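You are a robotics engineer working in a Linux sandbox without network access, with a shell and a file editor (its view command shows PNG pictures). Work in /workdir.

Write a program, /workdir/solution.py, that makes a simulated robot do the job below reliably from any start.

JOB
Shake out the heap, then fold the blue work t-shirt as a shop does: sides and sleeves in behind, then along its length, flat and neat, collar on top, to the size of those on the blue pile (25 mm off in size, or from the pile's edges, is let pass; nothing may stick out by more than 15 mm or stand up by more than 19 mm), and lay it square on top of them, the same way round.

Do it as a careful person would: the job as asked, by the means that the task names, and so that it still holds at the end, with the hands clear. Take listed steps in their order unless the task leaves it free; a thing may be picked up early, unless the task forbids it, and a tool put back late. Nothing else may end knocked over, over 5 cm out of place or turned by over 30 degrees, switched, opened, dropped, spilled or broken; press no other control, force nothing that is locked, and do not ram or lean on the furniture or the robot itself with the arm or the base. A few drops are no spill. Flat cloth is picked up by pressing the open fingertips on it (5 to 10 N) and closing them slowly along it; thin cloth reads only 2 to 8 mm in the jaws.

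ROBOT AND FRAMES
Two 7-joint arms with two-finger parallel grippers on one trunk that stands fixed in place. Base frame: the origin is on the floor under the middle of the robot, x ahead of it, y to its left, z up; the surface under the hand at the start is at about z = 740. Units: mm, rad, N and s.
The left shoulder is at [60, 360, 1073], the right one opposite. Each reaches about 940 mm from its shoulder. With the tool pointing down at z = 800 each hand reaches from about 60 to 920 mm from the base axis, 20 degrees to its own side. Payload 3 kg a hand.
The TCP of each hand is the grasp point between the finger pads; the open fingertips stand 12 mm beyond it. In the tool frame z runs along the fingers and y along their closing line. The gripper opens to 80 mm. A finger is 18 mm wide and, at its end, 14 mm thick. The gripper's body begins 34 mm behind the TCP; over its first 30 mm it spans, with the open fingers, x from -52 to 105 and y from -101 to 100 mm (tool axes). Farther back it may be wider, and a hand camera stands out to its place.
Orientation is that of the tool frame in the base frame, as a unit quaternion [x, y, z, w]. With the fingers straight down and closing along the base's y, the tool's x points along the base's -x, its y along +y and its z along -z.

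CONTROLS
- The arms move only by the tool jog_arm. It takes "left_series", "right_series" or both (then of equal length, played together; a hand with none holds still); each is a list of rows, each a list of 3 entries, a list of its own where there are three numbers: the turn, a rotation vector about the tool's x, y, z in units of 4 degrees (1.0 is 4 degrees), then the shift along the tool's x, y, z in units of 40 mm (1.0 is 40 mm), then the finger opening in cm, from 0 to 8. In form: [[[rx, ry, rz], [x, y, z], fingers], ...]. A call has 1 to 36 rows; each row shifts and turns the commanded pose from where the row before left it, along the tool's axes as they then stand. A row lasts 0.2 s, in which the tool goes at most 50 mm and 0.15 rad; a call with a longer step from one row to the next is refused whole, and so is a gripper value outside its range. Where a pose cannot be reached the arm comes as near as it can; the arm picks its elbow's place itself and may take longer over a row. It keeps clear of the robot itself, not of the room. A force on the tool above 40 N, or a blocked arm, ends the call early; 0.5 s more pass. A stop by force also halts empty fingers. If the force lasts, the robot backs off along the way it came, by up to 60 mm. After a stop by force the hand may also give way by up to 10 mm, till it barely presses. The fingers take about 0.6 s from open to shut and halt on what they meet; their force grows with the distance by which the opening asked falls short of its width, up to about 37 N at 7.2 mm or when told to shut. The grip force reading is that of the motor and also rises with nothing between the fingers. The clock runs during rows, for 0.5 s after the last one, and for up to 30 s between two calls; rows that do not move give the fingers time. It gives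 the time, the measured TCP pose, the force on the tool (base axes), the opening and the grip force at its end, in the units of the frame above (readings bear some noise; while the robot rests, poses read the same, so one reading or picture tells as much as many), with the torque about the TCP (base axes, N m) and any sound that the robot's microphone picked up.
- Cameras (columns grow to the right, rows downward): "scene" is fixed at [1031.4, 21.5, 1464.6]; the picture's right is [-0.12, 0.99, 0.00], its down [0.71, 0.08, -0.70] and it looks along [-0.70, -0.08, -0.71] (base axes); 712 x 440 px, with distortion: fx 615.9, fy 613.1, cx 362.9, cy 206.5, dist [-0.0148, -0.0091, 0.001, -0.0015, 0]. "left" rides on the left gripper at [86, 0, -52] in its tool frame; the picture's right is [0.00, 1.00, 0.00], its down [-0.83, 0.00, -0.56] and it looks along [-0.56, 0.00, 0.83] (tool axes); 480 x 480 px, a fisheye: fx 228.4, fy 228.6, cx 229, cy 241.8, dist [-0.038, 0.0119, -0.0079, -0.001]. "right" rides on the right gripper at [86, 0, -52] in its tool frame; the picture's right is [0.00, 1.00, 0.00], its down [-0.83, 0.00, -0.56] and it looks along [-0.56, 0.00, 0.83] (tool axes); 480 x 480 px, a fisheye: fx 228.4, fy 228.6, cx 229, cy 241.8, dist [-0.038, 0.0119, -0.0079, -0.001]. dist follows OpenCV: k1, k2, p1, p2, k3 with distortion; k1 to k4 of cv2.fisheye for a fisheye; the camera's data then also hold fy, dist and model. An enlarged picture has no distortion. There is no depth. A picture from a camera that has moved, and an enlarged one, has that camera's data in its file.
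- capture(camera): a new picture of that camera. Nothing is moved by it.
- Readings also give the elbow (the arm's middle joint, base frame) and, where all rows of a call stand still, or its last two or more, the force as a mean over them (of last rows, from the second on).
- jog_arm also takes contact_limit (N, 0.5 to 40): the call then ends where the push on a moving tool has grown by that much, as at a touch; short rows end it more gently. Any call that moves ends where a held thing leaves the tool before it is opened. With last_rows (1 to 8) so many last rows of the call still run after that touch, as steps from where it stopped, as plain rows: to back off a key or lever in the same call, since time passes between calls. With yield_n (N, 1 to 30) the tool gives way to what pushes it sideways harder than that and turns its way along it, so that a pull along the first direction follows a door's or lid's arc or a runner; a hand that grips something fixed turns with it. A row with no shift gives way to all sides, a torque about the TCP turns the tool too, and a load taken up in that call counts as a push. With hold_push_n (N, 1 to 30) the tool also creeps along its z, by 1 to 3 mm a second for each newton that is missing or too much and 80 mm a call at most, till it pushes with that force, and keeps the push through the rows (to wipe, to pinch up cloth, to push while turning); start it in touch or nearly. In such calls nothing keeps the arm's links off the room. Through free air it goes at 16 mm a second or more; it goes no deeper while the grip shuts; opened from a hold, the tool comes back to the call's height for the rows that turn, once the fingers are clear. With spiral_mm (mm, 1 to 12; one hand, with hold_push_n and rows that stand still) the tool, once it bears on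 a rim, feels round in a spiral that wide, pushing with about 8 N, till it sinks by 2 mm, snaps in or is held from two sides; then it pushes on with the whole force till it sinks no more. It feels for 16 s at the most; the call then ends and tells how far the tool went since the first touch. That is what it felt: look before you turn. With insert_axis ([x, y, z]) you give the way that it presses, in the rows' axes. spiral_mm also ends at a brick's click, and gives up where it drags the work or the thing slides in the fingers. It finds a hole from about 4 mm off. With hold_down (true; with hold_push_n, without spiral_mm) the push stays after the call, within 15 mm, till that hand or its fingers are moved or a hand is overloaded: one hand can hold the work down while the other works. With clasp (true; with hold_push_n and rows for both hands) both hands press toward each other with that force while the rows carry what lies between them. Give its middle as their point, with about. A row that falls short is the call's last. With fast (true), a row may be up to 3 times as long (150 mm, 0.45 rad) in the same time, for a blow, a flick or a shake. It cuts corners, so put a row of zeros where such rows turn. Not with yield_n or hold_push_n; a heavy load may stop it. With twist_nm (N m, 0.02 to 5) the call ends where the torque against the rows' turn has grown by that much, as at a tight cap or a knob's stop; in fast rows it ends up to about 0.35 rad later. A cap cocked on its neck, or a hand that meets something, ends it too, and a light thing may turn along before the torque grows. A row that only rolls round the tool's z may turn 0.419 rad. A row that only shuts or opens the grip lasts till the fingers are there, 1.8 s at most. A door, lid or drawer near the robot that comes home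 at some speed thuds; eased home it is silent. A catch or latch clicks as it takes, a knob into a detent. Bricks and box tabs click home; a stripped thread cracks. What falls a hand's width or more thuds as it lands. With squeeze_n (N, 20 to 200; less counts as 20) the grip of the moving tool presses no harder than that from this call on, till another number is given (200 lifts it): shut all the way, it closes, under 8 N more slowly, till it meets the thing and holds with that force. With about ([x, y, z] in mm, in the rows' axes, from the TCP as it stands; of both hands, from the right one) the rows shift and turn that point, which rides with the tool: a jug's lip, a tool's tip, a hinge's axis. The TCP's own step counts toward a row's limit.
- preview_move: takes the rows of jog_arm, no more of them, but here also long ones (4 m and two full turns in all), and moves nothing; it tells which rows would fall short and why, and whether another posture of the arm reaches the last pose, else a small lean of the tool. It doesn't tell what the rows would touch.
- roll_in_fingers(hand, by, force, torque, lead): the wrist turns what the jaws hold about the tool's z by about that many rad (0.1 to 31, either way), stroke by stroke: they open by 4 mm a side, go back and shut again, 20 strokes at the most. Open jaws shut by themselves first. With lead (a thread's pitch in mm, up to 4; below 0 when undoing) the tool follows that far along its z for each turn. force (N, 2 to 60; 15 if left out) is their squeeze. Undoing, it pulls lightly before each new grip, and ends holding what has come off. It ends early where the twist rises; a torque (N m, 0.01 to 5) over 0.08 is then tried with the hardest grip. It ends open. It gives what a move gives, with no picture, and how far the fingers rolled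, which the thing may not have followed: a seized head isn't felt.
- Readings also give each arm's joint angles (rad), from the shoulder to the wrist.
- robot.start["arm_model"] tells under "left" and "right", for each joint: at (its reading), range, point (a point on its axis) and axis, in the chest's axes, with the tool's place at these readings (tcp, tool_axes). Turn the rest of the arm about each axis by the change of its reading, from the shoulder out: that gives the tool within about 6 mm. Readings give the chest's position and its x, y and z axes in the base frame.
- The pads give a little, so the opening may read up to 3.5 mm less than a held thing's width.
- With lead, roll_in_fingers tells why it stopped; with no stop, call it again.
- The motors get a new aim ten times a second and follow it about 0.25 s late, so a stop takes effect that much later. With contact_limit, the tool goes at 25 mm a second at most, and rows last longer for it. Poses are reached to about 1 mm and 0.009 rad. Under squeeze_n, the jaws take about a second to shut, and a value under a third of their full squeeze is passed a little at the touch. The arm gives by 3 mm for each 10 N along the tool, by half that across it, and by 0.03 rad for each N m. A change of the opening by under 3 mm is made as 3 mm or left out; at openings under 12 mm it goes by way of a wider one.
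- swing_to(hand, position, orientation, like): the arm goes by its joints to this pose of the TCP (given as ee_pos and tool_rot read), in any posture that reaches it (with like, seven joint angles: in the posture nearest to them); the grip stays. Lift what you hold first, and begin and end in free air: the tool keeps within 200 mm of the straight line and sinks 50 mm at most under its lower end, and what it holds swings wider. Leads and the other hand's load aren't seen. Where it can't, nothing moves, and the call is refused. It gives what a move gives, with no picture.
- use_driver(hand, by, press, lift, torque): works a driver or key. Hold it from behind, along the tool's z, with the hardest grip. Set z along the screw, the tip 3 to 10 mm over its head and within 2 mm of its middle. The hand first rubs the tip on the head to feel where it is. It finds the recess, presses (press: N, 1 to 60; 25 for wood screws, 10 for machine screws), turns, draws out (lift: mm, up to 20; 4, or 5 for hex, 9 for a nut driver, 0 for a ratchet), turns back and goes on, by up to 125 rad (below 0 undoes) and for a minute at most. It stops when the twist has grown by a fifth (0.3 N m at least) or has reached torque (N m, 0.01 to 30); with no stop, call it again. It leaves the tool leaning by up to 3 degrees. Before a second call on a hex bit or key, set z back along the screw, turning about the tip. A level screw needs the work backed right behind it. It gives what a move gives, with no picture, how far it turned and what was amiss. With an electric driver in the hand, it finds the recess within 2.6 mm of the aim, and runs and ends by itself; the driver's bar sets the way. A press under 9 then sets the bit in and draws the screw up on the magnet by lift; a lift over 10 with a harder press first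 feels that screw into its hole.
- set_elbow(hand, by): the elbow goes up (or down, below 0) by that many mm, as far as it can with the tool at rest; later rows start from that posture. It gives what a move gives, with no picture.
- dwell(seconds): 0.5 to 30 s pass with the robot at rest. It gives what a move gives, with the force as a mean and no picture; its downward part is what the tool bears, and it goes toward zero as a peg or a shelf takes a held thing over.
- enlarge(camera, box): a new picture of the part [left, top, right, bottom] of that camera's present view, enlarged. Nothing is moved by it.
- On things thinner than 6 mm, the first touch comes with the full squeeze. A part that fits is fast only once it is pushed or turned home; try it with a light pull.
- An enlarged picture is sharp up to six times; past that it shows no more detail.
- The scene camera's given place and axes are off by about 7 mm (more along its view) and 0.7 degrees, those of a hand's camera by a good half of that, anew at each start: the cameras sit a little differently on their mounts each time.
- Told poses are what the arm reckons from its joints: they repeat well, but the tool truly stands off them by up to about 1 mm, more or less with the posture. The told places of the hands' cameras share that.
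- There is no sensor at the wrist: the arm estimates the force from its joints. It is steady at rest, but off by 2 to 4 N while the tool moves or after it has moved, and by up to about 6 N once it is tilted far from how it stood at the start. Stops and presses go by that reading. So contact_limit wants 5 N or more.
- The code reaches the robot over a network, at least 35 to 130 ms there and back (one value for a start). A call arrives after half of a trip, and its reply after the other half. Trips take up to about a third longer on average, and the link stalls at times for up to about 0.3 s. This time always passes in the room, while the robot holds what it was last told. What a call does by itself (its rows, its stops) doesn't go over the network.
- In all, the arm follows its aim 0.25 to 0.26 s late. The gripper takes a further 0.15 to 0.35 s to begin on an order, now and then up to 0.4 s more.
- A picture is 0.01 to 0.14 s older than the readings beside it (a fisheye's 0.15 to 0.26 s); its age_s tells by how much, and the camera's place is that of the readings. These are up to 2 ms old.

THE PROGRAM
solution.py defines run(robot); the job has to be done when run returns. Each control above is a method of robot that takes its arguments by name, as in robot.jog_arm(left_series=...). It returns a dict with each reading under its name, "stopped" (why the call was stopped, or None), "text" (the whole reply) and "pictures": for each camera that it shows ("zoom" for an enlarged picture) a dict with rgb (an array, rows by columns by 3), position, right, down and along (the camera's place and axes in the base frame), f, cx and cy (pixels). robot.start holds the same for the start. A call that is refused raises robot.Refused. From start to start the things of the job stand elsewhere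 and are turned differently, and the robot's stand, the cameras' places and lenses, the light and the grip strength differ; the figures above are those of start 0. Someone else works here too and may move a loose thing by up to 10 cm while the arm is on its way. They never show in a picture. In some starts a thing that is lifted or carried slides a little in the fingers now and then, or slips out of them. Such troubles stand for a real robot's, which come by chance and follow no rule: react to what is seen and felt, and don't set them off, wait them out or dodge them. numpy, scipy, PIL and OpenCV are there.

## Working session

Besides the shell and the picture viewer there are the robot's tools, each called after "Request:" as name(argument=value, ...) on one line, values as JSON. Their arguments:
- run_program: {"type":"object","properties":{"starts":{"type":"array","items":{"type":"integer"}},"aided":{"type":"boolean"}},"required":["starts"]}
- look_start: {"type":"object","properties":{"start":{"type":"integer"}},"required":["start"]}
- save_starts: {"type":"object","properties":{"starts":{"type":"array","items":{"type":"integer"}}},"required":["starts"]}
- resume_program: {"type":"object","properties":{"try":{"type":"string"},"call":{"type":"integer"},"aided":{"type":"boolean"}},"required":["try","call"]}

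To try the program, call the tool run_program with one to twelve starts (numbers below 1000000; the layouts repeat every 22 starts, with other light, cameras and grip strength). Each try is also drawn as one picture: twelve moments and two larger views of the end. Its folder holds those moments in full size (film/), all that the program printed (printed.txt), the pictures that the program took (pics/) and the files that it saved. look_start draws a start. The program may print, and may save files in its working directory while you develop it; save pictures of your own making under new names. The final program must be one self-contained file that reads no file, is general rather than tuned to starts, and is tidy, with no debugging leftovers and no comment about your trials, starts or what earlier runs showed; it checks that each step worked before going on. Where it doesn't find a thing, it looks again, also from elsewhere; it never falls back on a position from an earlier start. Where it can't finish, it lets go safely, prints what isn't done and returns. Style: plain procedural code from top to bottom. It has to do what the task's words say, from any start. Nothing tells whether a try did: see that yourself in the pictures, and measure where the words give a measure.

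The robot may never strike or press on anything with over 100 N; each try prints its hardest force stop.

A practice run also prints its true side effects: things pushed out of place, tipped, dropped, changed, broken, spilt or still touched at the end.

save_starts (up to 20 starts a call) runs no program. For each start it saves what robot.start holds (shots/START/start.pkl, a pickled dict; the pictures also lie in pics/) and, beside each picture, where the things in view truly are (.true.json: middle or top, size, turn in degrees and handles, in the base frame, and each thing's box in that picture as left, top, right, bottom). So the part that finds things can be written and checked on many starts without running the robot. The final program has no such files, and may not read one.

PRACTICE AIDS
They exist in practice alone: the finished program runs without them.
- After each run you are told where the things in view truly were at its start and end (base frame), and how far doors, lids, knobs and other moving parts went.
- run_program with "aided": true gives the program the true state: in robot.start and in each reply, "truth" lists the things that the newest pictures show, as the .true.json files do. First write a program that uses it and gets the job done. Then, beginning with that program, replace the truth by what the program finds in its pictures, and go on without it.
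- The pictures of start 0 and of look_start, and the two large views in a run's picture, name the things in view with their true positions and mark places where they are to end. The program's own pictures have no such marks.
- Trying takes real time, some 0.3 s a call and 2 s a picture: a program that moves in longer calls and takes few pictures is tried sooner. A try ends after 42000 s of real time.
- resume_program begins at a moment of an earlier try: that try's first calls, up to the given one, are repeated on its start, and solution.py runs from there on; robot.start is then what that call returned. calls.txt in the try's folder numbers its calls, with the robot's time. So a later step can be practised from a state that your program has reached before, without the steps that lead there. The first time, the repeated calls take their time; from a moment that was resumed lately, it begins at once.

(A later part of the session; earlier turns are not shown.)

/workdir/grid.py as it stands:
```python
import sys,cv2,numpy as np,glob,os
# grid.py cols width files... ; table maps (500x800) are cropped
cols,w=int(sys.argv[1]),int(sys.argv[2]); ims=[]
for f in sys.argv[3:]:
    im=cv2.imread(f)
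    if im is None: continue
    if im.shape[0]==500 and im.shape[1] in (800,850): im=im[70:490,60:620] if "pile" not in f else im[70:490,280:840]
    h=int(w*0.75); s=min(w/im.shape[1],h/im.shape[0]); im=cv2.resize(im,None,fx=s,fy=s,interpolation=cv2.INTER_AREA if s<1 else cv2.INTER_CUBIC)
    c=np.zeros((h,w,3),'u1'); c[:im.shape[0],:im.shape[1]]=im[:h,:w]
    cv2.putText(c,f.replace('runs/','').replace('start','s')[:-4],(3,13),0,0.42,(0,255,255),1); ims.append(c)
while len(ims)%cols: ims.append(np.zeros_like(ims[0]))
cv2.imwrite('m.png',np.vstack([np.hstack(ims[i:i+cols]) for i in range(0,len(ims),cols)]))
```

View /workdir/m.png

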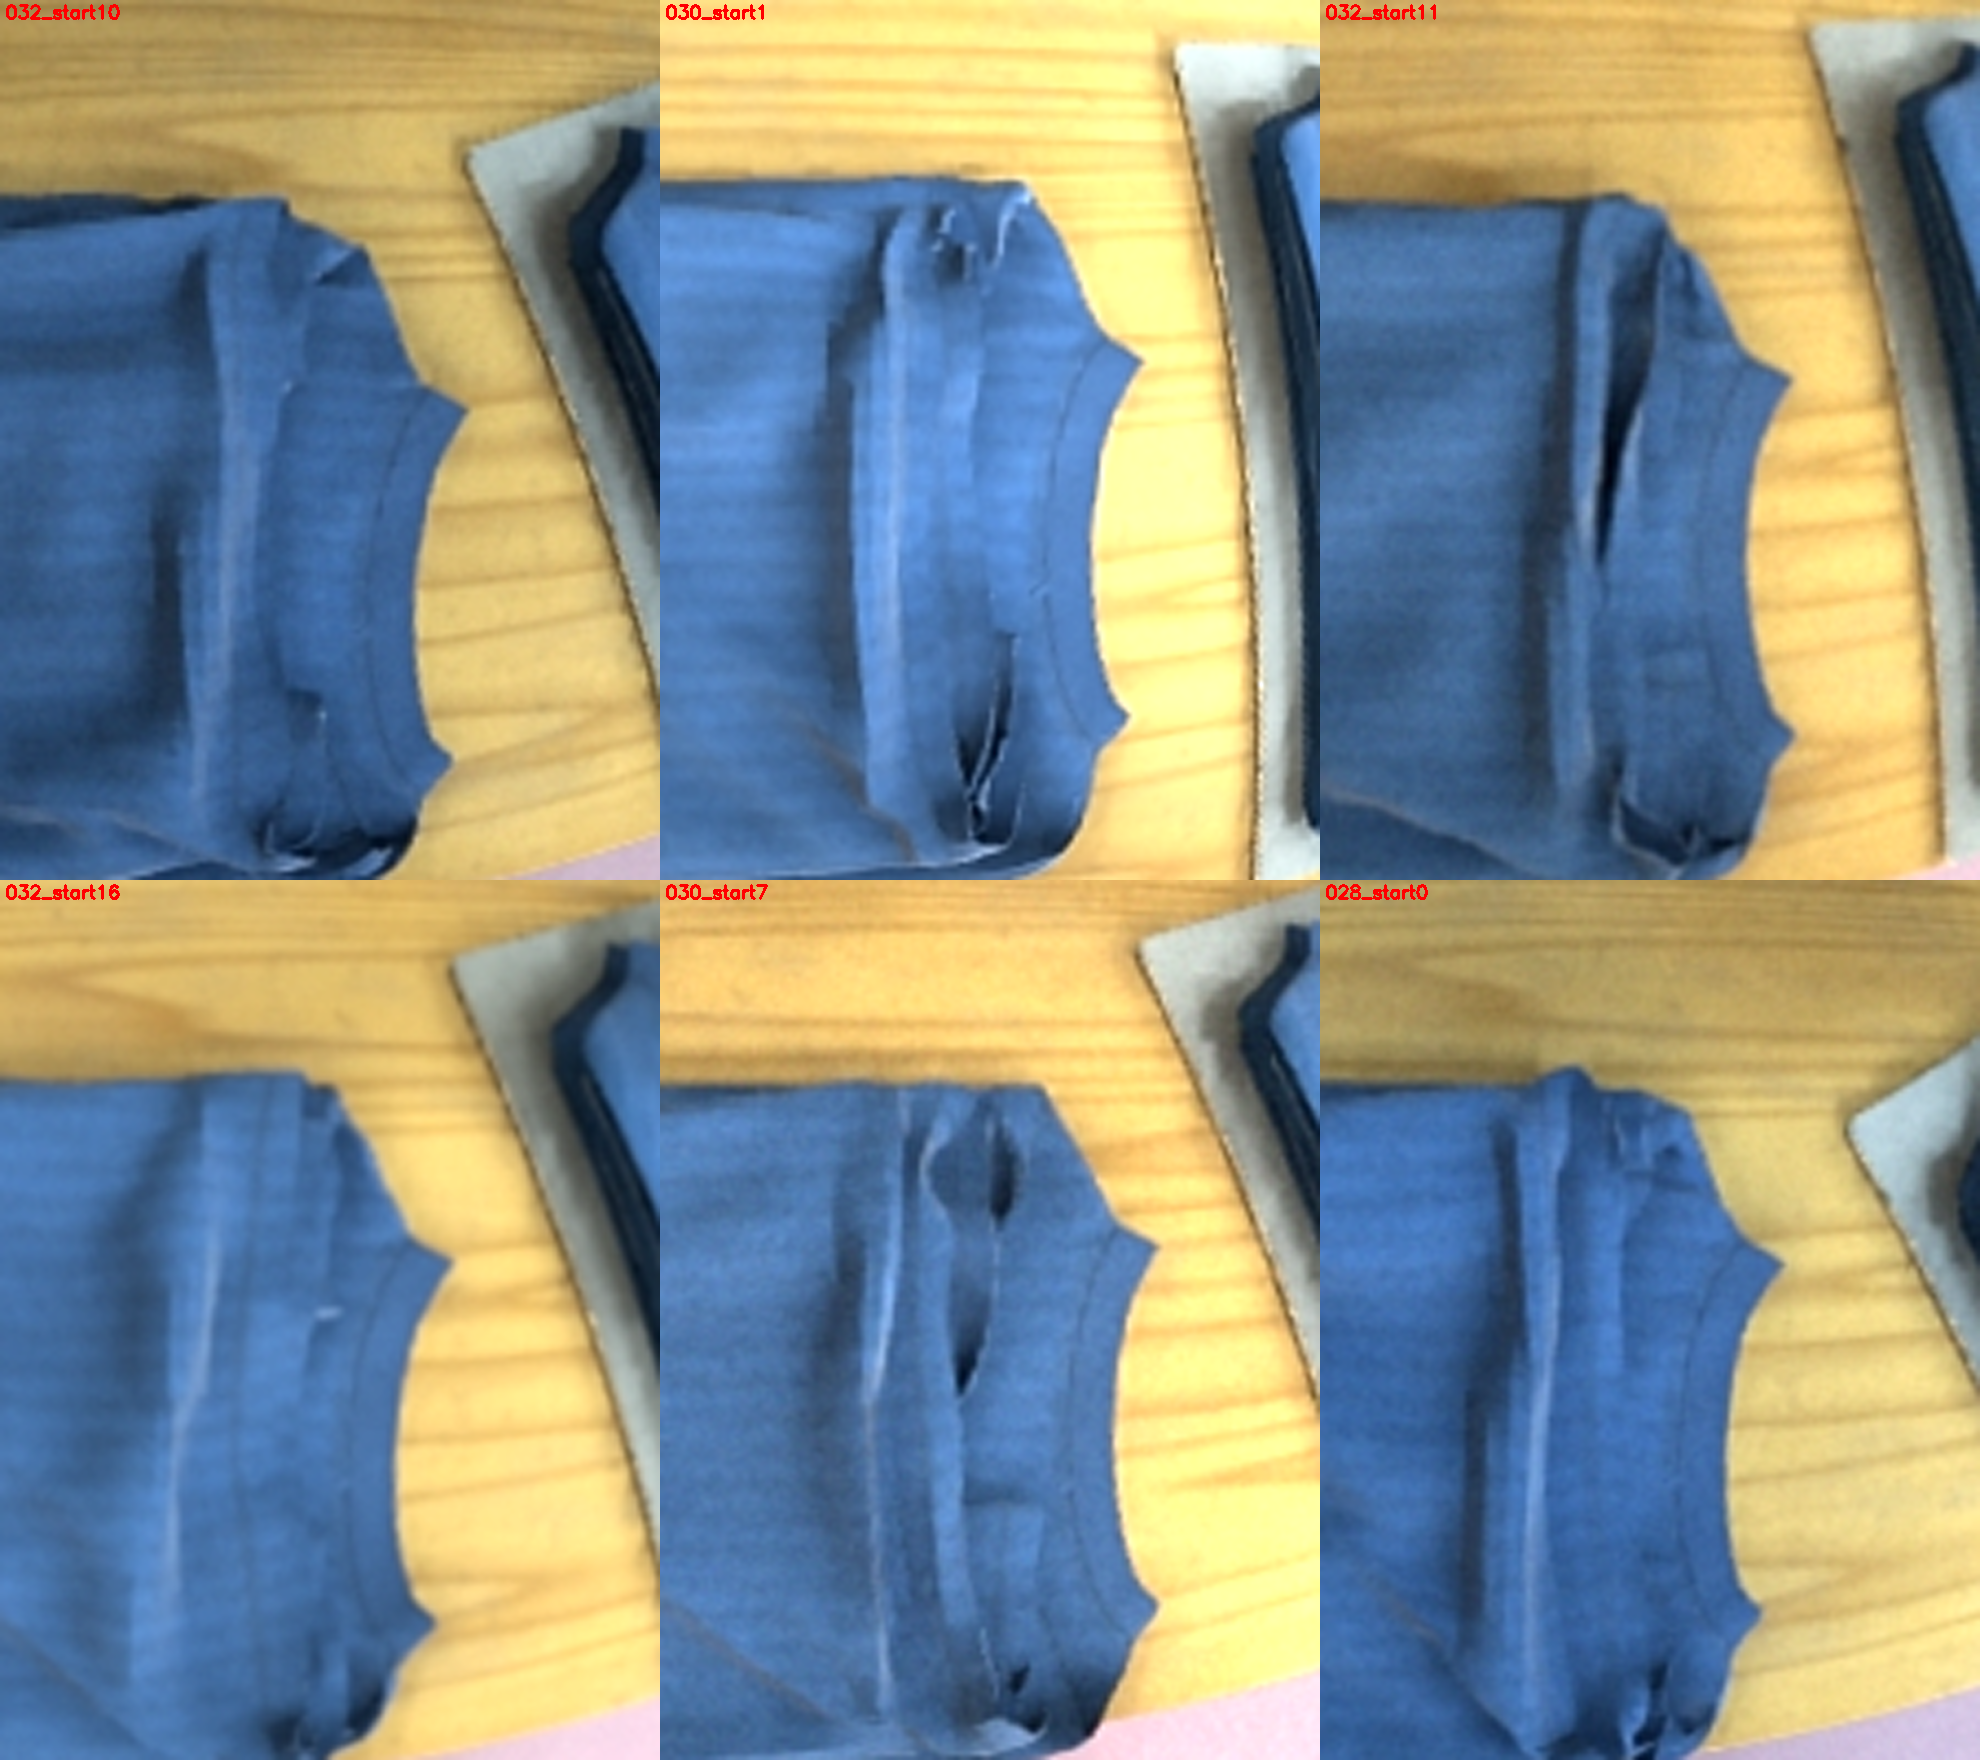

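```bash
cd /workdir && ls -l --time-style=full-iso runs/031_start1/{solution.py,log.txt,film.png} runs/032_start10/{solution.py,k01.pkl,log.txt,film.png} | awk '{print $7,$9}'; grep -h "^\[end" runs/03[02]_*/log.txt | cut -c1-40; grep -h "^\[" runs/031_start1/log.txt | cut -c1-60 | sed -n '1p;$p'; nproc; python3 grid.py 4 490 runs/032_start10/d*over* runs/030_start1/d*over* runs/032_start18/d*over* runs/032_start17/d*over* runs/031_start1/d*over* runs/031_start1/scan2.png
```

```text
00:00:00.000000000 runs/031_start1/film.png
12:36:32.870219498 runs/031_start1/log.txt
11:57:24.259715470 runs/031_start1/solution.py
00:00:00.000000000 runs/032_start10/film.png
12:37:34.871830712 runs/032_start10/k01.pkl
13:36:44.356186594 runs/032_start10/log.txt
12:37:31.010978965 runs/032_start10/solution.py
[ends] t=201.2 wall=1572 left=[355.0, -1
[ends] t=239.9 wall=1607 left=[356.8, -1
[end] t=454.5 wall=2848 own [[602, -705,
[ends] t=201.5 wall=1711 left=[398.6, -1
[ends] t=239.2 wall=1745 left=[400.1, -1
[end] t=400.4 wall=2985 own [[710, -686,
[ends] t=198.0 wall=1591 left=[328.0, -8
[ends] t=234.7 wall=1624 left=[327.9, -8
[end] t=395.2 wall=2750 own [[661, -669,
[ends] t=186.7 wall=1509 left=[394.4, -9
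[ends] t=224.3 wall=1544 left=[394.6, -9
[end] t=365.2 wall=2557 own [[707, -739,
[ends] t=193.8 wall=1582 left=[364.4, -1
[ends] t=229.9 wall=1615 left=[366.0, -1
[end] t=373.6 wall=2663 own [[721, -670,
[ends] t=187.0 wall=1499 left=[389.2, -9
[ends] t=227.1 wall=1536 left=[389.6, -9
[end] t=349.8 wall=2420 own [[704, -681,
[ends] t=201.9 wall=1642 left=[385.9, -1
[ends] t=241.4 wall=1676 left=[386.8, -1
[end] t=480.8 wall=3552 own [[481, -872,
[ends] t=196.7 wall=1593 left=[346.0, -1
[ends] t=235.1 wall=1630 left=[344.2, -1
[end] t=386.6 wall=2601 own [[677, -740,
[ends] t=207.9 wall=1789 left=[321.2, -1
[ends] t=244.8 wall=1822 left=[321.0, -1
[end] t=364.2 wall=2423 own [[617, -630,
[ends] t=206.6 wall=1645 left=[420.7, -3
[ends] t=245.3 wall=1679 left=[421.7, -3
[end] t=356.5 wall=2543 own [[775, -677,
[ends] t=198.8 wall=1533 left=[329.6, -1
[ends] t=230.5 wall=1563 left=[329.1, -1
[end] t=393.0 wall=2564 own [[639, -700,
[ends] t=182.5 wall=1470 left=[343.5, -8
[ends] t=217.4 wall=1503 left=[343.8, -8
[end] t=317.7 wall=2319 own [[624, -745,
[pinched] t=260.4 wall=1390 own [[424, -109, 773], [545, -82
[!! setback the shirt was not found setback] t=436.2 wall=23
2
```

View /workdir/m.png

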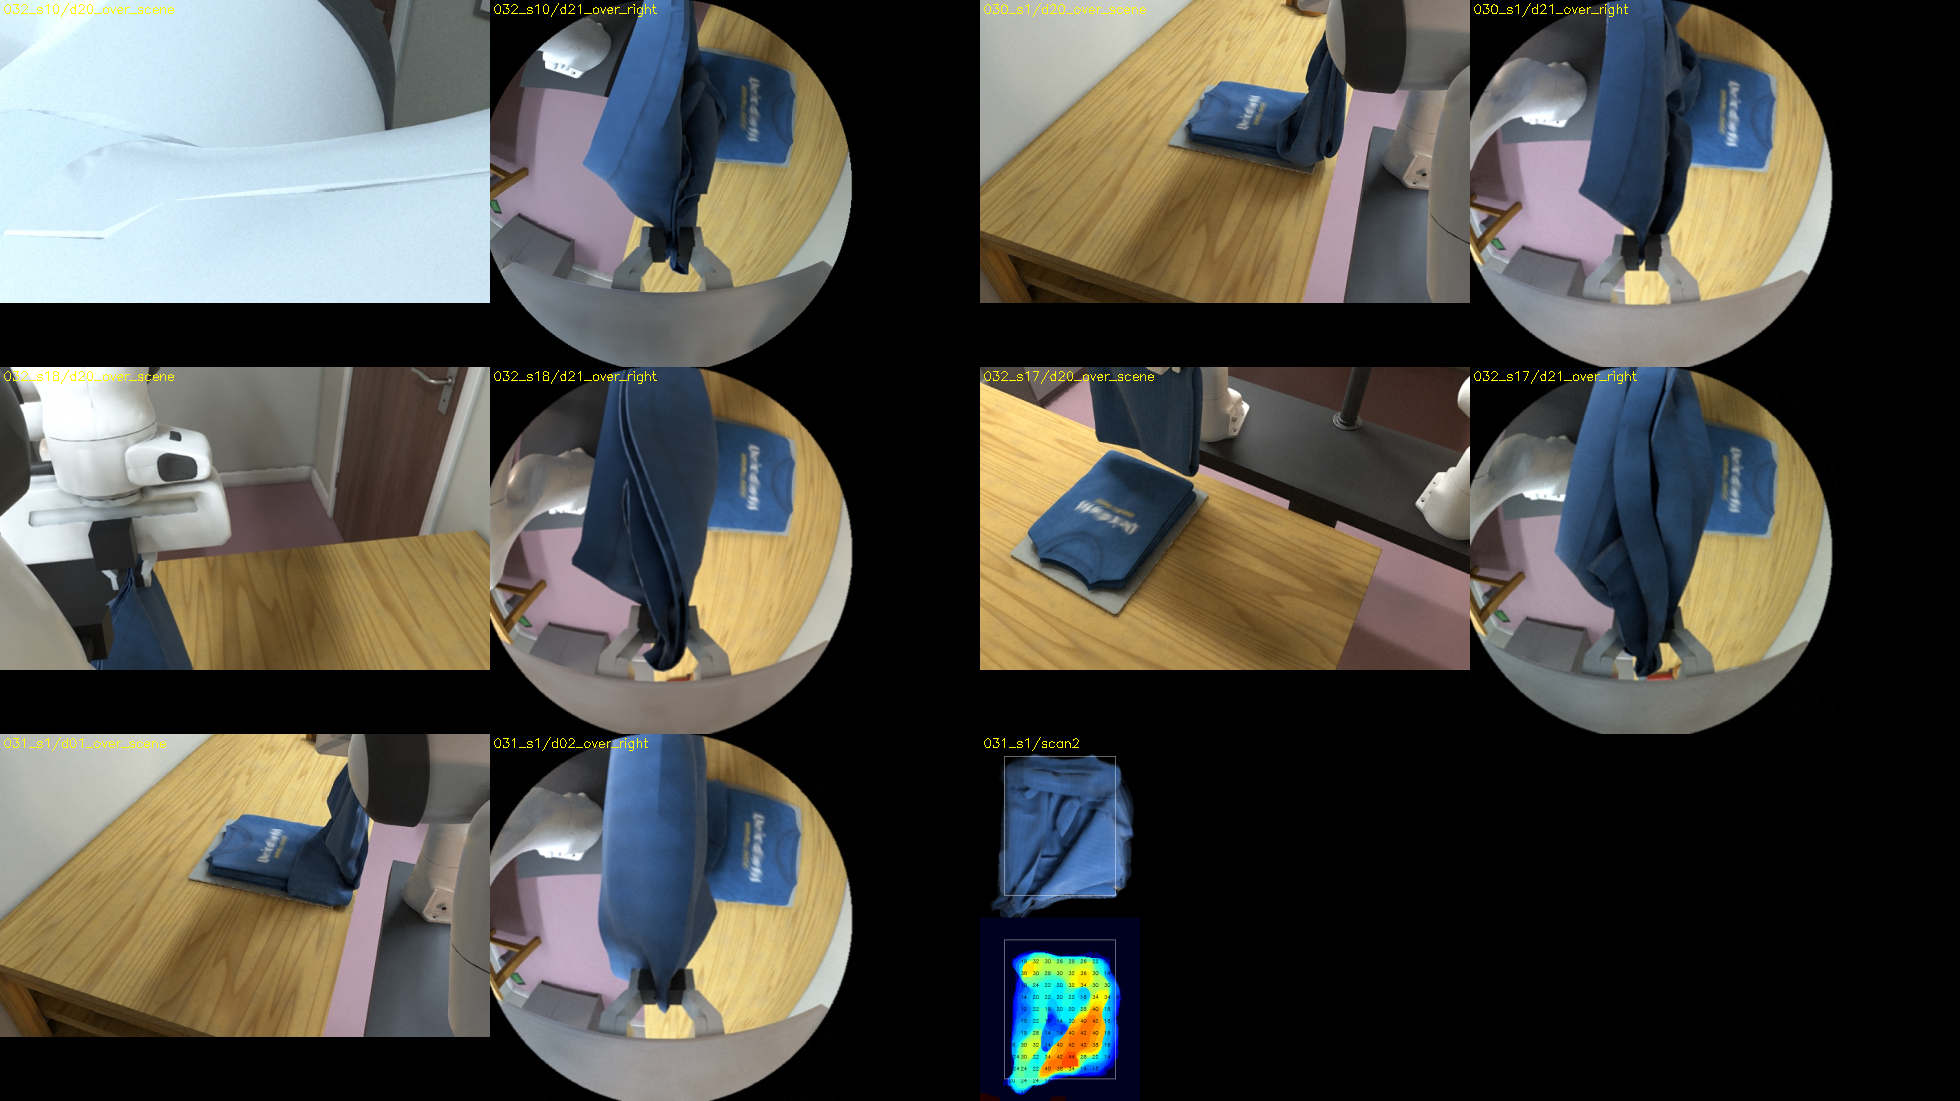

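```bash
cd /workdir && cat src/a_core.py && cat src/z_dbg.py && cat exp.py && cat build.sh
```

```text
"""Shakes out a heaped t-shirt, folds it as a shop does and lays it on the pile.

The shirt is opened by its ends, laid face down with its collar to the right, and folded on the table.
Only the right hand reaches the pile, so the board under the pile is drawn to where both hands can lay
the shirt on it, and is then pushed back to its place.
"""
from contextlib import suppress

import cv2
import numpy as np
from scipy import ndimage, optimize
from scipy.spatial.transform import Rotation

HANDS = ("left", "right")
SHOULDER = {"left": np.array([60.0, 360.0, 1073.0]), "right": np.array([60.0, -360.0, 1073.0])}
PARKED = {"left": (450, 480), "right": (450, -700)}
TABLE = 740.0
TIP = 12.0                                  # the fingertips stand this far beyond the TCP
NEAR_PITCH, FAR_PITCH = 8, -12              # these keep the wrists apart when one hand works ahead of the other
MAP_X, MAP_Y, CELL = 1150.0, 500.0, 2.0     # far left corner and cell of the table map
MAP_SHAPE = (500, 850)
XY = np.array([MAP_X, MAP_Y], np.float32) - CELL * np.moveaxis(np.indices(MAP_SHAPE, dtype=np.float32), 0, -1)

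state = {}


class Setback(Exception):
    """A step did not work out."""


def require(condition, problem):
    if not condition:
        raise Setback(problem)


def vec(*values):
    return np.array(values, float)


def unit(v):
    return np.asarray(v, float) / np.linalg.norm(v)


def heading(v):
    return float(np.degrees(np.arctan2(v[1], v[0])))


def turned(v, degrees):
    c, s = np.cos(np.radians(degrees)), np.sin(np.radians(degrees))
    return np.asarray(v, float) @ np.array([[c, s], [-s, c]])


def near_angle(angle, wanted, period=360.0):
    return (angle - wanted + period / 2) % period - period / 2 + wanted


def reach(hand, xy):
    return np.linalg.norm(np.asarray(xy) - SHOULDER[hand][:2], axis=-1)


# ---------------------------------------------------------------- motion
# A hand's goal is (x, y, height of the fingertips over the table, yaw, pitch, opening, roll).
# At yaw 0 the camera is on the robot's side of the fingers and they close along y; a positive
# pitch points the fingers away from the camera, a positive roll to its left.

def tilt_of(hand, goal):
    """The way that the fingers point off the vertical, and the part of it that the arm's reach asks for."""
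    x, y, height, yaw, pitch, _, roll = (*goal, 0, 0)[:7]
    tilt = turned(np.radians([pitch, roll]), yaw)
    offset = vec(x, y, TABLE + TIP + height) - SHOULDER[hand]
    outward = unit(offset[:2])
    leans = np.radians(np.arange(-50, 100, 0.25))
    total = leans + tilt @ outward
    wrist = np.hypot(np.hypot(*offset[:2]) - 207 * np.sin(total) - 88 * np.cos(total),
                     offset[2] + 207 * np.cos(total) - 88 * np.sin(total))
    lean = leans[np.argmin(np.abs(leans) + 0.1 * np.abs(wrist - np.clip(wrist, 250, 695)))]
    return tilt + lean * outward, lean


def tool_pose(hand, goal):
    tilt = tilt_of(hand, goal)[0]
    upright = Rotation.from_euler("z", goal[3], degrees=True) * Rotation.from_quat([0, 1, 0, 0])
    return vec(goal[0], goal[1], TABLE + TIP + goal[2]), Rotation.from_rotvec([tilt[1], -tilt[0], 0]) * upright


def measured(hand):
    reply = state["reply"]
    return np.array(reply[hand + "_ee_pos"], float), Rotation.from_quat(reply[hand + "_tool_rot"])


def width(hand):
    return state["reply"][hand + "_grip_width"]


def place(hand):
    return state["goal"][hand][:3].copy()


def holds(hand):
    return state["goal"][hand][5] == 0 and width(hand) > 0.8


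def take_up(hand):
    """Goes on from where the hand really is."""
    position, orientation = state["pose"][hand] = measured(hand)
    goal = state["goal"][hand]
    goal[:3] = position - [0, 0, TABLE + TIP]
    goal[3] += (orientation * tool_pose(hand, goal)[1].inv()).as_rotvec(degrees=True)[2]


def begin(robot):
    state.update(robot=robot, reply=robot.start, pose={}, goal={}, camera_offset={h: np.zeros(3) for h in HANDS},
                 pile_bound=0.0, board_moved=False, on_pile=False, away_from=None)
    for hand in HANDS:
        state["goal"][hand] = vec(0, 0, 0, 0, 0, min(width(hand), 80) if width(hand) > 22 else 0, 0)
        take_up(hand)


def play(paths, **options):
    """Runs each hand through its list of (goal, position, orientation), one to a row."""
    for first in range(0, len(next(iter(paths.values()))), 36):
        series = {}
        for hand, path in paths.items():
            rows = series[hand + "_series"] = []
            for goal, position, orientation in path[first:first + 36]:
                back = state["pose"][hand][1].inv()
                rows.append([((back * orientation).as_rotvec(degrees=True) / 4).tolist(),
                             (back.apply(position - state["pose"][hand][0]) / 40).tolist(),
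                             float(np.clip(goal[5] / 10, 0, 8))])
                state["pose"][hand], state["goal"][hand] = (position, orientation), goal.copy()
        try:
            state["reply"] = state["robot"].jog_arm(**series, **options)
            dbg_reply(paths)
            problem = state["reply"]["stopped"]
        except state["robot"].Refused as refusal:
            problem = f"a move was refused ({refusal})"
        for hand in paths:
            (position, orientation), (wanted, wanted_orientation) = measured(hand), state["pose"][hand]
            if np.linalg.norm(position - wanted) > 22 or (orientation.inv() * wanted_orientation).magnitude() > 0.15:
                problem = problem or f"the {hand} hand did not get to where it was sent"
        for hand in paths:
            if problem:
                take_up(hand)
            elif place(hand)[2] > 65:
                state["pose"][hand] = measured(hand)
        require(not problem, problem)


def leg(starts, ends, speed):
    """The rows that take the hands together from one goal to the next; the speed is in mm a second."""
    slip = {h: (starts[h][2] * tool_pose(h, starts[h][0])[1].inv()).as_rotvec() for h in ends}

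    def at(hand, t):
        goal = starts[hand][0] + t * (ends[hand] - starts[hand][0])
        position, orientation = tool_pose(hand, goal)
        return goal, position, Rotation.from_rotvec((1 - t) * slip[hand]) * orientation

    times = np.linspace(0, 1, 21)
    effort = np.full(20, 1e-6)
    for hand in ends:
        _, positions, orientations = zip(*(at(hand, t) for t in times))
        orientations = Rotation.concatenate(orientations)
        effort = np.maximum.reduce([effort, np.linalg.norm(np.diff(positions, axis=0), axis=1) / (0.2 * speed),
                                    (orientations[:-1].inv() * orientations[1:]).magnitude() / min(speed / 1000, 0.27)])
    total = np.r_[0, np.cumsum(effort)]
    count = max(1, int(np.ceil(total[-1] - 0.01)))
    return {h: [at(h, t) for t in np.interp(np.arange(1, count + 1) / count * total[-1], total, times)] for h in ends}


def route(speed, rest=0, after=None, **goals):
    """Rows through each hand's list of goals; what a goal leaves out or gives as None stays as it is."""
    goals = {h: g if isinstance(g, list) else [g] for h, g in goals.items()}
    paths = after or {h: [] for h in goals}
    for k in range(max(len(g) for g in goals.values())):
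        starts = {h: paths[h][-1] if paths[h] else (state["goal"][h], *state["pose"][h]) for h in goals}
        ends = {}
        for hand, goal in goals.items():
            given = tuple(goal[min(k, len(goal) - 1)]) + (None,) * 7
            ends[hand] = vec(*(old if new is None else new for old, new in zip(starts[hand][0], given)))
        for hand, rows in leg(starts, ends, speed).items():
            paths[hand] += rows
    return {h: path + path[-1:] * rest for h, path in paths.items()}


def through(speed, rest, after, *stations):
    """Rows through stations that each give a goal for both hands."""
    return route(speed, rest, after, **{h: [station[h] for station in stations] for h in HANDS})


def move(speed, rest=0, **goals):
    play(route(speed, rest, **goals), fast=True)


def carry(paths):
    """Plays the rows, and makes sure that no hand has lost its cloth on the way."""
    holding = [hand for hand in paths if state["goal"][hand][5] == 0]
    play(paths, fast=True)
    require(all(holds(hand) for hand in holding), "the shirt slipped from the fingers")


def park(hand):
    """Takes a free hand out of the other's way."""
    x, y, height = place(hand)
    side = np.sign(SHOULDER[hand][1])
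    aside = y + 110 * side if side * y < 300 else y
    move(500, **{hand: [(x, y, max(height, 140)), (x, aside, max(height, 220)), (*PARKED[hand], 330, 0, 0, 80, 0)]})


def press(hands, force, openings, slide=()):
    """Pushes down with the force, while the fingers go through the openings and then through the steps of a slide."""
    rows = [[[0, 0, 0], [0, 0, 0], float(opening) / 10] for opening in openings]
    rows += [[[0, 0, 0], (step / 40).tolist(), rows[-1][2]] for step in slide]
    state["reply"] = state["robot"].jog_arm(**{hand + "_series": rows for hand in hands}, hold_push_n=force)
    dbg_reply({hand: [] for hand in hands})
    for hand in hands:
        state["goal"][hand][5] = openings[-1]
        take_up(hand)


def pitched(hand, goal, limit):
    """The goal, pitched by up to so many degrees where that spares the arm a lean across the fingers."""
    goals = [(*goal[:4], pitch, *goal[5:]) for pitch in range(-limit, limit + 1, 2)]
    return min(goals, key=lambda g: np.degrees(abs(tilt_of(hand, g)[1])) + 0.3 * abs(g[4] - goal[4]))


def in_line(near, far, span, xy, height, yaw, roll=0.0):
    """Goals for two hands that hold an edge between them, one ahead of the other at yaw 0."""
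    half = turned([span / 2, 0], yaw)
    return {near: pitched(near, (*(xy - half), height, yaw, NEAR_PITCH, 0, roll), 34),
            far: pitched(far, (*(xy + half), height, yaw, FAR_PITCH, 0, roll), 34)}


def hover(opening, height, **spots):
    """The goals that hold the open fingertips over each hand's (xy, yaw, pitch, roll)."""
    goals = {h: pitched(h, (*xy, 0, yaw, pitch, opening, roll), 18) for h, (xy, yaw, pitch, roll) in spots.items()}
    return {h: (*(goal[:2] - TIP * tilt_of(h, goal)[0]), height, *goal[3:]) for h, goal in goals.items()}


def pinch(opening, thickness, above=70.0, feel=3, **spots):
    """Presses the open fingertips on the cloth at each hand's (xy, yaw, pitch, roll) and closes them along it.

    A hand that catches nothing tries once more."""
    require(all(reach(hand, spot[0]) < 860 for hand, spot in spots.items()), "the cloth is out of reach")
    require(len(spots) == 1 or np.linalg.norm(spots["left"][0] - spots["right"][0]) > 205,
            "the hands have no room side by side")
    goals = hover(opening, thickness + above, **spots)
    dips = {h: np.abs(tool_pose(h, goals[h])[1].as_matrix()[2, :2]) @ [9, opening / 2 + 14] for h in spots}
    low = {h: (*goals[h][:2], max(thickness, dips[h]) + 3) for h in spots}      # one tilted fingertip stands lower
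    for _ in range(2):
        rows = route(500, **{h: [goals[h], (None, None, low[h][2] + 22)] for h in spots})
        with suppress(Setback):     # a firm touch ends the move early
            play(route(90, 0, rows, **{h: low[h] for h in spots}), fast=True)
        require(all(np.linalg.norm(place(h) - low[h]) < 14 for h in spots), "a hand did not get down to the cloth")
        press(spots, 8, [opening] * feel + list(np.linspace(opening, 0, 5)[1:]) + [0])
        if state["reply"]["stopped"] or max(width(h) for h in spots) > 20:
            press(spots, 8, [0, 0, 0])
        dbg("pinched")
        spots = [hand for hand in spots if not holds(hand)]
        if not spots:
            return
        let_go(30, 40, **{hand: (0, 0) for hand in spots})
    raise Setback("the fingers caught no cloth")


def let_go(opening=30.0, rise=90.0, **slides):
    """Opens the fingers a little and draws them off the cloth, first sideways and then up."""
    for _ in range(3):
        play({h: [(np.r_[state["goal"][h][:5], opening, state["goal"][h][6]], state["pose"][h][0] + [0, 0, lift],
                   state["pose"][h][1]) for lift in (0.6, 0, 0.6, 0)] for h in slides})
        if min(width(hand) for hand in slides) > opening - 8:
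            break
    rows = route(150, **{h: place(h) + [*slide, 4] for h, slide in slides.items()})
    play(route(400, 0, rows, **{h: place(h) + [*slide, rise] for h, slide in slides.items()}), fast=True)


def untwist(hand, goal, inward=0.0):
    """Swings a free hand to a goal if its arm has wound itself up, or if its elbow is wanted so far inward."""
    angles = state["reply"][hand + "_joint angles"]
    if abs(angles[0] - angles[2]) < 2.0 and not inward:
        return
    position, orientation = tool_pose(hand, goal)
    mirror = -1 if hand == "left" else 1
    turn = mirror * np.radians(heading(position - SHOULDER[hand]))
    try:
        state["reply"] = state["robot"].swing_to(
            hand=hand, position=position.tolist(), orientation=orientation.as_quat().tolist(),
            like=[0.7 * turn + inward, 0.3 + 0.3 * inward, 0.3 * turn - inward, 1.8, 0.7 * inward, 1.0,
                  float(turn - mirror * np.radians(goal[3]) - 0.4 * inward)])
    except state["robot"].Refused as refusal:
        dbg("swing refused " + str(refusal))
        return
    state["goal"][hand][[3, 4, 6]] = goal[3], goal[4], 0
    take_up(hand)
    dbg_reply({hand: []})


# ---------------------------------------------------------------- pictures

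def capture(hand):
    """A picture of the hand's camera, with its place put right."""
    picture = dict(state["robot"].capture(camera=hand)["pictures"][hand])
    picture["position"] = np.array(picture["position"]) + measured(hand)[1].apply(state["camera_offset"][hand])
    return picture


def sample(picture, points):
    """A hand camera's colours at a grid of points, and which of them it sees clear of the fingers."""
    d = (np.asarray(points) - picture["position"]).astype(np.float32)
    x, y, z = (d @ np.asarray(picture[axis], np.float32) for axis in ("right", "down", "along"))
    k = [float(c) for c in picture["dist"]]
    r = np.hypot(x, y) + 1e-6
    t = np.arctan2(r, z)
    t2 = t * t
    scale = t * (1 + t2 * (k[0] + t2 * (k[1] + t2 * (k[2] + t2 * k[3])))) / r
    u = picture["cx"] + picture["f"] * scale * x
    v = picture["cy"] + picture["fy"] * scale * y
    rows, columns = picture["rgb"].shape[:2]
    seen = (t < 1.0) & (u >= 0) & (v >= 0) & (u <= columns - 1) & (v <= rows - 1)
    seen &= y < z * np.where(np.abs(x) < 0.27 * z, 0.5, 0.25)
    rgb = cv2.remap(picture["rgb"], u.astype(np.float32), v.astype(np.float32), cv2.INTER_LINEAR)
    rgb[~seen] = 0
    return rgb, seen


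def at_height(xy, height):
    return np.concatenate([xy, np.full(xy.shape[:-1] + (1,), TABLE + height, np.float32)], -1)


def from_above(picture, height):
    """The picture laid onto the plane that high over the table."""
    return sample(picture, at_height(XY, height))


def look(height=350.0, outward=0.0, **spots):
    """Holds each hand's camera over its spot, turned to its own side by so many degrees, and takes a picture."""
    goals = {}
    for hand, xy in spots.items():
        yaw = outward if hand == "right" else -outward
        goal = goals[hand] = vec(*(np.maximum(xy, [320, -2000]) + turned([73, 0], yaw)), height, yaw, -12, 80, 0)
        lean = tilt_of(hand, goal)[1]       # a hand that has to lean looks farther out
        goal[:2] -= 0.43 * height * lean * unit(goal[:2] - SHOULDER[hand][:2])
        untwist(hand, goal)
    move(500, rest=2, **goals)
    pictures = {hand: capture(hand) for hand in spots}
    dbg_keep(pictures)
    return pictures


def blueness(rgb):
    soft = cv2.GaussianBlur(rgb.astype(np.float32), (0, 0), 0.8)
    return (soft[..., 2] - soft[..., 0]) / (soft[..., 2] + soft[..., 0] + 12)


def tidy(mask, size=3):
    return ndimage.binary_fill_holes(cv2.morphologyEx(mask.astype(np.uint8), cv2.MORPH_OPEN, np.ones((size, size))))


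def largest(mask):
    count, labels, stats, _ = cv2.connectedComponentsWithStats(mask.astype(np.uint8), connectivity=4)
    if count < 2:
        return np.zeros(mask.shape, bool)
    return labels == 1 + np.argmax(stats[1:, cv2.CC_STAT_AREA])


def rim_of(mask, seen):
    """The points of a patch's rim that are in plain view, and the share of the rim that they make up."""
    rim = max(cv2.findContours(mask.astype(np.uint8), cv2.RETR_EXTERNAL, cv2.CHAIN_APPROX_NONE)[0], key=len)[:, 0]
    plain = cv2.erode(seen.astype(np.uint8), np.ones((7, 7)))[rim[:, 1], rim[:, 0]] > 0
    return XY[rim[plain, 1], rim[plain, 0]].astype(float), plain.mean()


def shirt_in(picture, height=4.0):
    """A view from above, the cells that show the shirt, and the points of its rim that are in plain view."""
    view, seen = from_above(picture, height)
    seen &= XY[..., 1] > state["pile_left"]
    mask = largest(tidy((blueness(view) > 0.15) & seen))
    require(mask.sum() > 400, "the shirt is not in view")
    rim = rim_of(mask, seen)[0]
    require(len(rim) > 30, "the shirt's rim is not in view")
    return view, mask, rim


def tip_of(points, scores, depth=45.0):
    """The end of a patch of cloth that scores best, and the way that it points."""
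    end = points[np.argmax(scores)]
    end = points[(scores > scores.max() - 4) & (np.linalg.norm(points - end, axis=1) < depth)].mean(0)
    near = points[np.linalg.norm(points - end, axis=1) < depth]
    return end, unit(end - near.mean(0) + 1e-6)
import time, pickle
DBG={"t0":time.time(),"n":0,"k":0,"until":200,"force":22,"speed":120}
def log(*a):
    with open("log.txt","a") as f: print(*a,file=f)
def truth():
    for t in state["reply"].get("truth", []):
        if t["name"].startswith("blue work"): DBG["truth"]=t
    return DBG.get("truth")
def thing(name):
    return [(ints(t["centre"]),t["yaw"]+90) for t in state["reply"].get("truth",[]) if name in t["name"]]
def ints(v): return np.round(np.asarray(v,float)).astype(int).tolist()
def dbg_keep(pictures):
    DBG["k"]+=1; pickle.dump((pictures,{k:v for k,v in state.items() if k not in ("robot","reply")},state["reply"].get("truth")),open(f"k{DBG['k']:02d}.pkl","wb"))
def dbg_reply(paths):
    r=state["reply"]; s=f"   jog t={r['time']:.1f} rows={len(next(iter(paths.values())))}"
    for h in paths:
        p,R=state["pose"][h]; q,Q=measured(h)
        s+=f" | {h[0]} {ints(q)} err={ints(q-p)} {np.degrees((R.inv()*Q).magnitude()):.1f}deg F={ints(r[h+'_force'])} w={width(h)} q={np.round(r[h+'_joint angles'],1).tolist()}"
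    extra=[l for l in r["text"].split("\n") if l and not l.startswith(("time","left_","right_","chest","left joints","right joints")) and "so far" not in l]
    log(s, "!! "+r["stopped"] if r["stopped"] else "", *["!! "+e for e in extra if e!=r["stopped"]])
def dbg(tag,*cams, **kw):
    r=state["reply"]; t=truth()
    log(f"[{tag}] t={r['time']:.1f} wall={time.time()-DBG['t0']:.0f}", *[f"{k}={np.round(np.asarray(v,float),1).tolist() if isinstance(v,(np.ndarray,float,np.floating)) else v}" for k,v in kw.items()], *([ "own",ints(t["own_corners"]),"neck",ints(t["neck"]),"top",t["top_z"],"open",t["lies_open"]] if t else []))
    for c in cams: dbg_img(tag.split()[-1]+"_"+c, state["robot"].capture(camera=c)["pictures"][c]["rgb"])
def dbg_setback(e):
    import traceback
    if not isinstance(e,Setback): log("!! "+traceback.format_exc())
    dbg("!! setback "+str(e)[:150]+" setback","scene")
def dbg_result():
    t=truth(); T=[x for x in state["reply"].get("truth",[]) if "folded blue" in x["name"] and x["centre"][2]>770]
    if t and T and state["on_pile"]:
        c,y=np.array(T[0]["centre"][:2]),T[0]["yaw"]+90; L=lambda p: ints(turned(np.array(p)[...,:2]-c,-y))
        log(f"[TRUE] t={state['reply']['time']:.1f} top={t['top_z']-787} centre={L(t['centre'])} corners={L(t['corners'])} hem/cuffs={L(t['own_corners'])} neck={L(t['neck'])}")
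def dbg_scan(P,c,yaw,h,outline,printed,col):
    DBG["s"]=DBG.get("s",0)+1; pickle.dump((P,c,state["reply"].get("truth"),yaw),open(f"views_pile{DBG['s']}.pkl","wb"))
    h=h-PILE_TOP; im=cv2.applyColorMap(np.clip(h/55*255,0,255).astype('u1'),cv2.COLORMAP_JET); im[~outline]//=4
    im=cv2.resize(im,None,fx=2,fy=2,interpolation=0); col=cv2.resize(np.clip(col[...,::-1]*1.3,0,255).astype('u1'),None,fx=2,fy=2,interpolation=cv2.INTER_CUBIC)
    for r in range(10,231,15):
        for k in range(10,201,15):
            if outline[r,k]: cv2.putText(im,str(int(h[r,k])),(2*k-8,2*r+4),0,0.4,(0,0,0),1)
    im[cv2.resize(printed.astype('u1'),None,fx=2,fy=2,interpolation=0)>0]=255
    for i in (im,col): cv2.rectangle(i,(61,56),(341,406),(255,255,255),1)
    cv2.imwrite(f"scan{DBG['s']}.png",np.vstack([col,im]))
def dbg_img(tag,rgb,mask=None,pts=(),lines=()):
    im=np.ascontiguousarray(rgb[...,::-1]); DBG["n"]+=1
    px=lambda p:(int(round((MAP_Y-p[1])/CELL)),int(round((MAP_X-p[0])/CELL)))
    if mask is not None: cv2.drawContours(im,cv2.findContours(mask.astype("u1"),cv2.RETR_EXTERNAL,cv2.CHAIN_APPROX_NONE)[0],-1,(0,255,0),1)
    for p in pts: cv2.circle(im,px(p),3,(0,0,255),-1)
    for l in lines: cv2.polylines(im,[np.array([px(p) for p in l])],False,(0,255,255),1)
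    cv2.imwrite(f"d{DBG['n']:02d}_{tag}.png",im)
real_run = run
def run(robot):
    if robot.start["time"] < 1: return real_run(robot)
    begin(robot)
    state.update({k:(np.array(v) if isinstance(v,list) else v) for k,v in {'pile_bound': -185.0, 'board_moved': True, 'on_pile': False, 'away_from': None, 'pile': [471.1030514795496, -774.3450131494528], 'pile_now': [478.80995895572437, -385.373643903413], 'pile_yaw': -3.927849471749397, 'pile_size': [343.6433867811118, 274.42389592372524], 'breadth': 268.42389592372524, 'pile_left': -216.31026131567322, 'near': 248.0, 'left': 178.0}.items()})
    state["camera_offset"]={h:np.array(v) for h,v in {'left': [-0.5067625983213274, 1.5022964364618399, 0.0], 'right': [0.508276657124558, -0.49999722728165585, 0.0]}.items()}
    centre, yaw = vec(478.8,-385.4), 3.3
    try:
        bare = scan_pile(centre, yaw)
        move(500, right=(560, -480, 300, 0, 0, 80, 0))
        lay_on_pile({"left":vec(356.8,-120),"right":vec(570.9,-122.1)}, -1.8, centre, yaw)
        smooth_out(centre, yaw, bare)
    except Setback as e:
        dbg_setback(e); put_down()
    dbg("!! now test clearing")
    print(keep_trying(fold_onto_pile, 4, 520))
#!/bin/bash
cat src/[a-x]_*.py src/z_dbg.py exp.py > solution.py && python3 -m py_compile solution.py && date
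```

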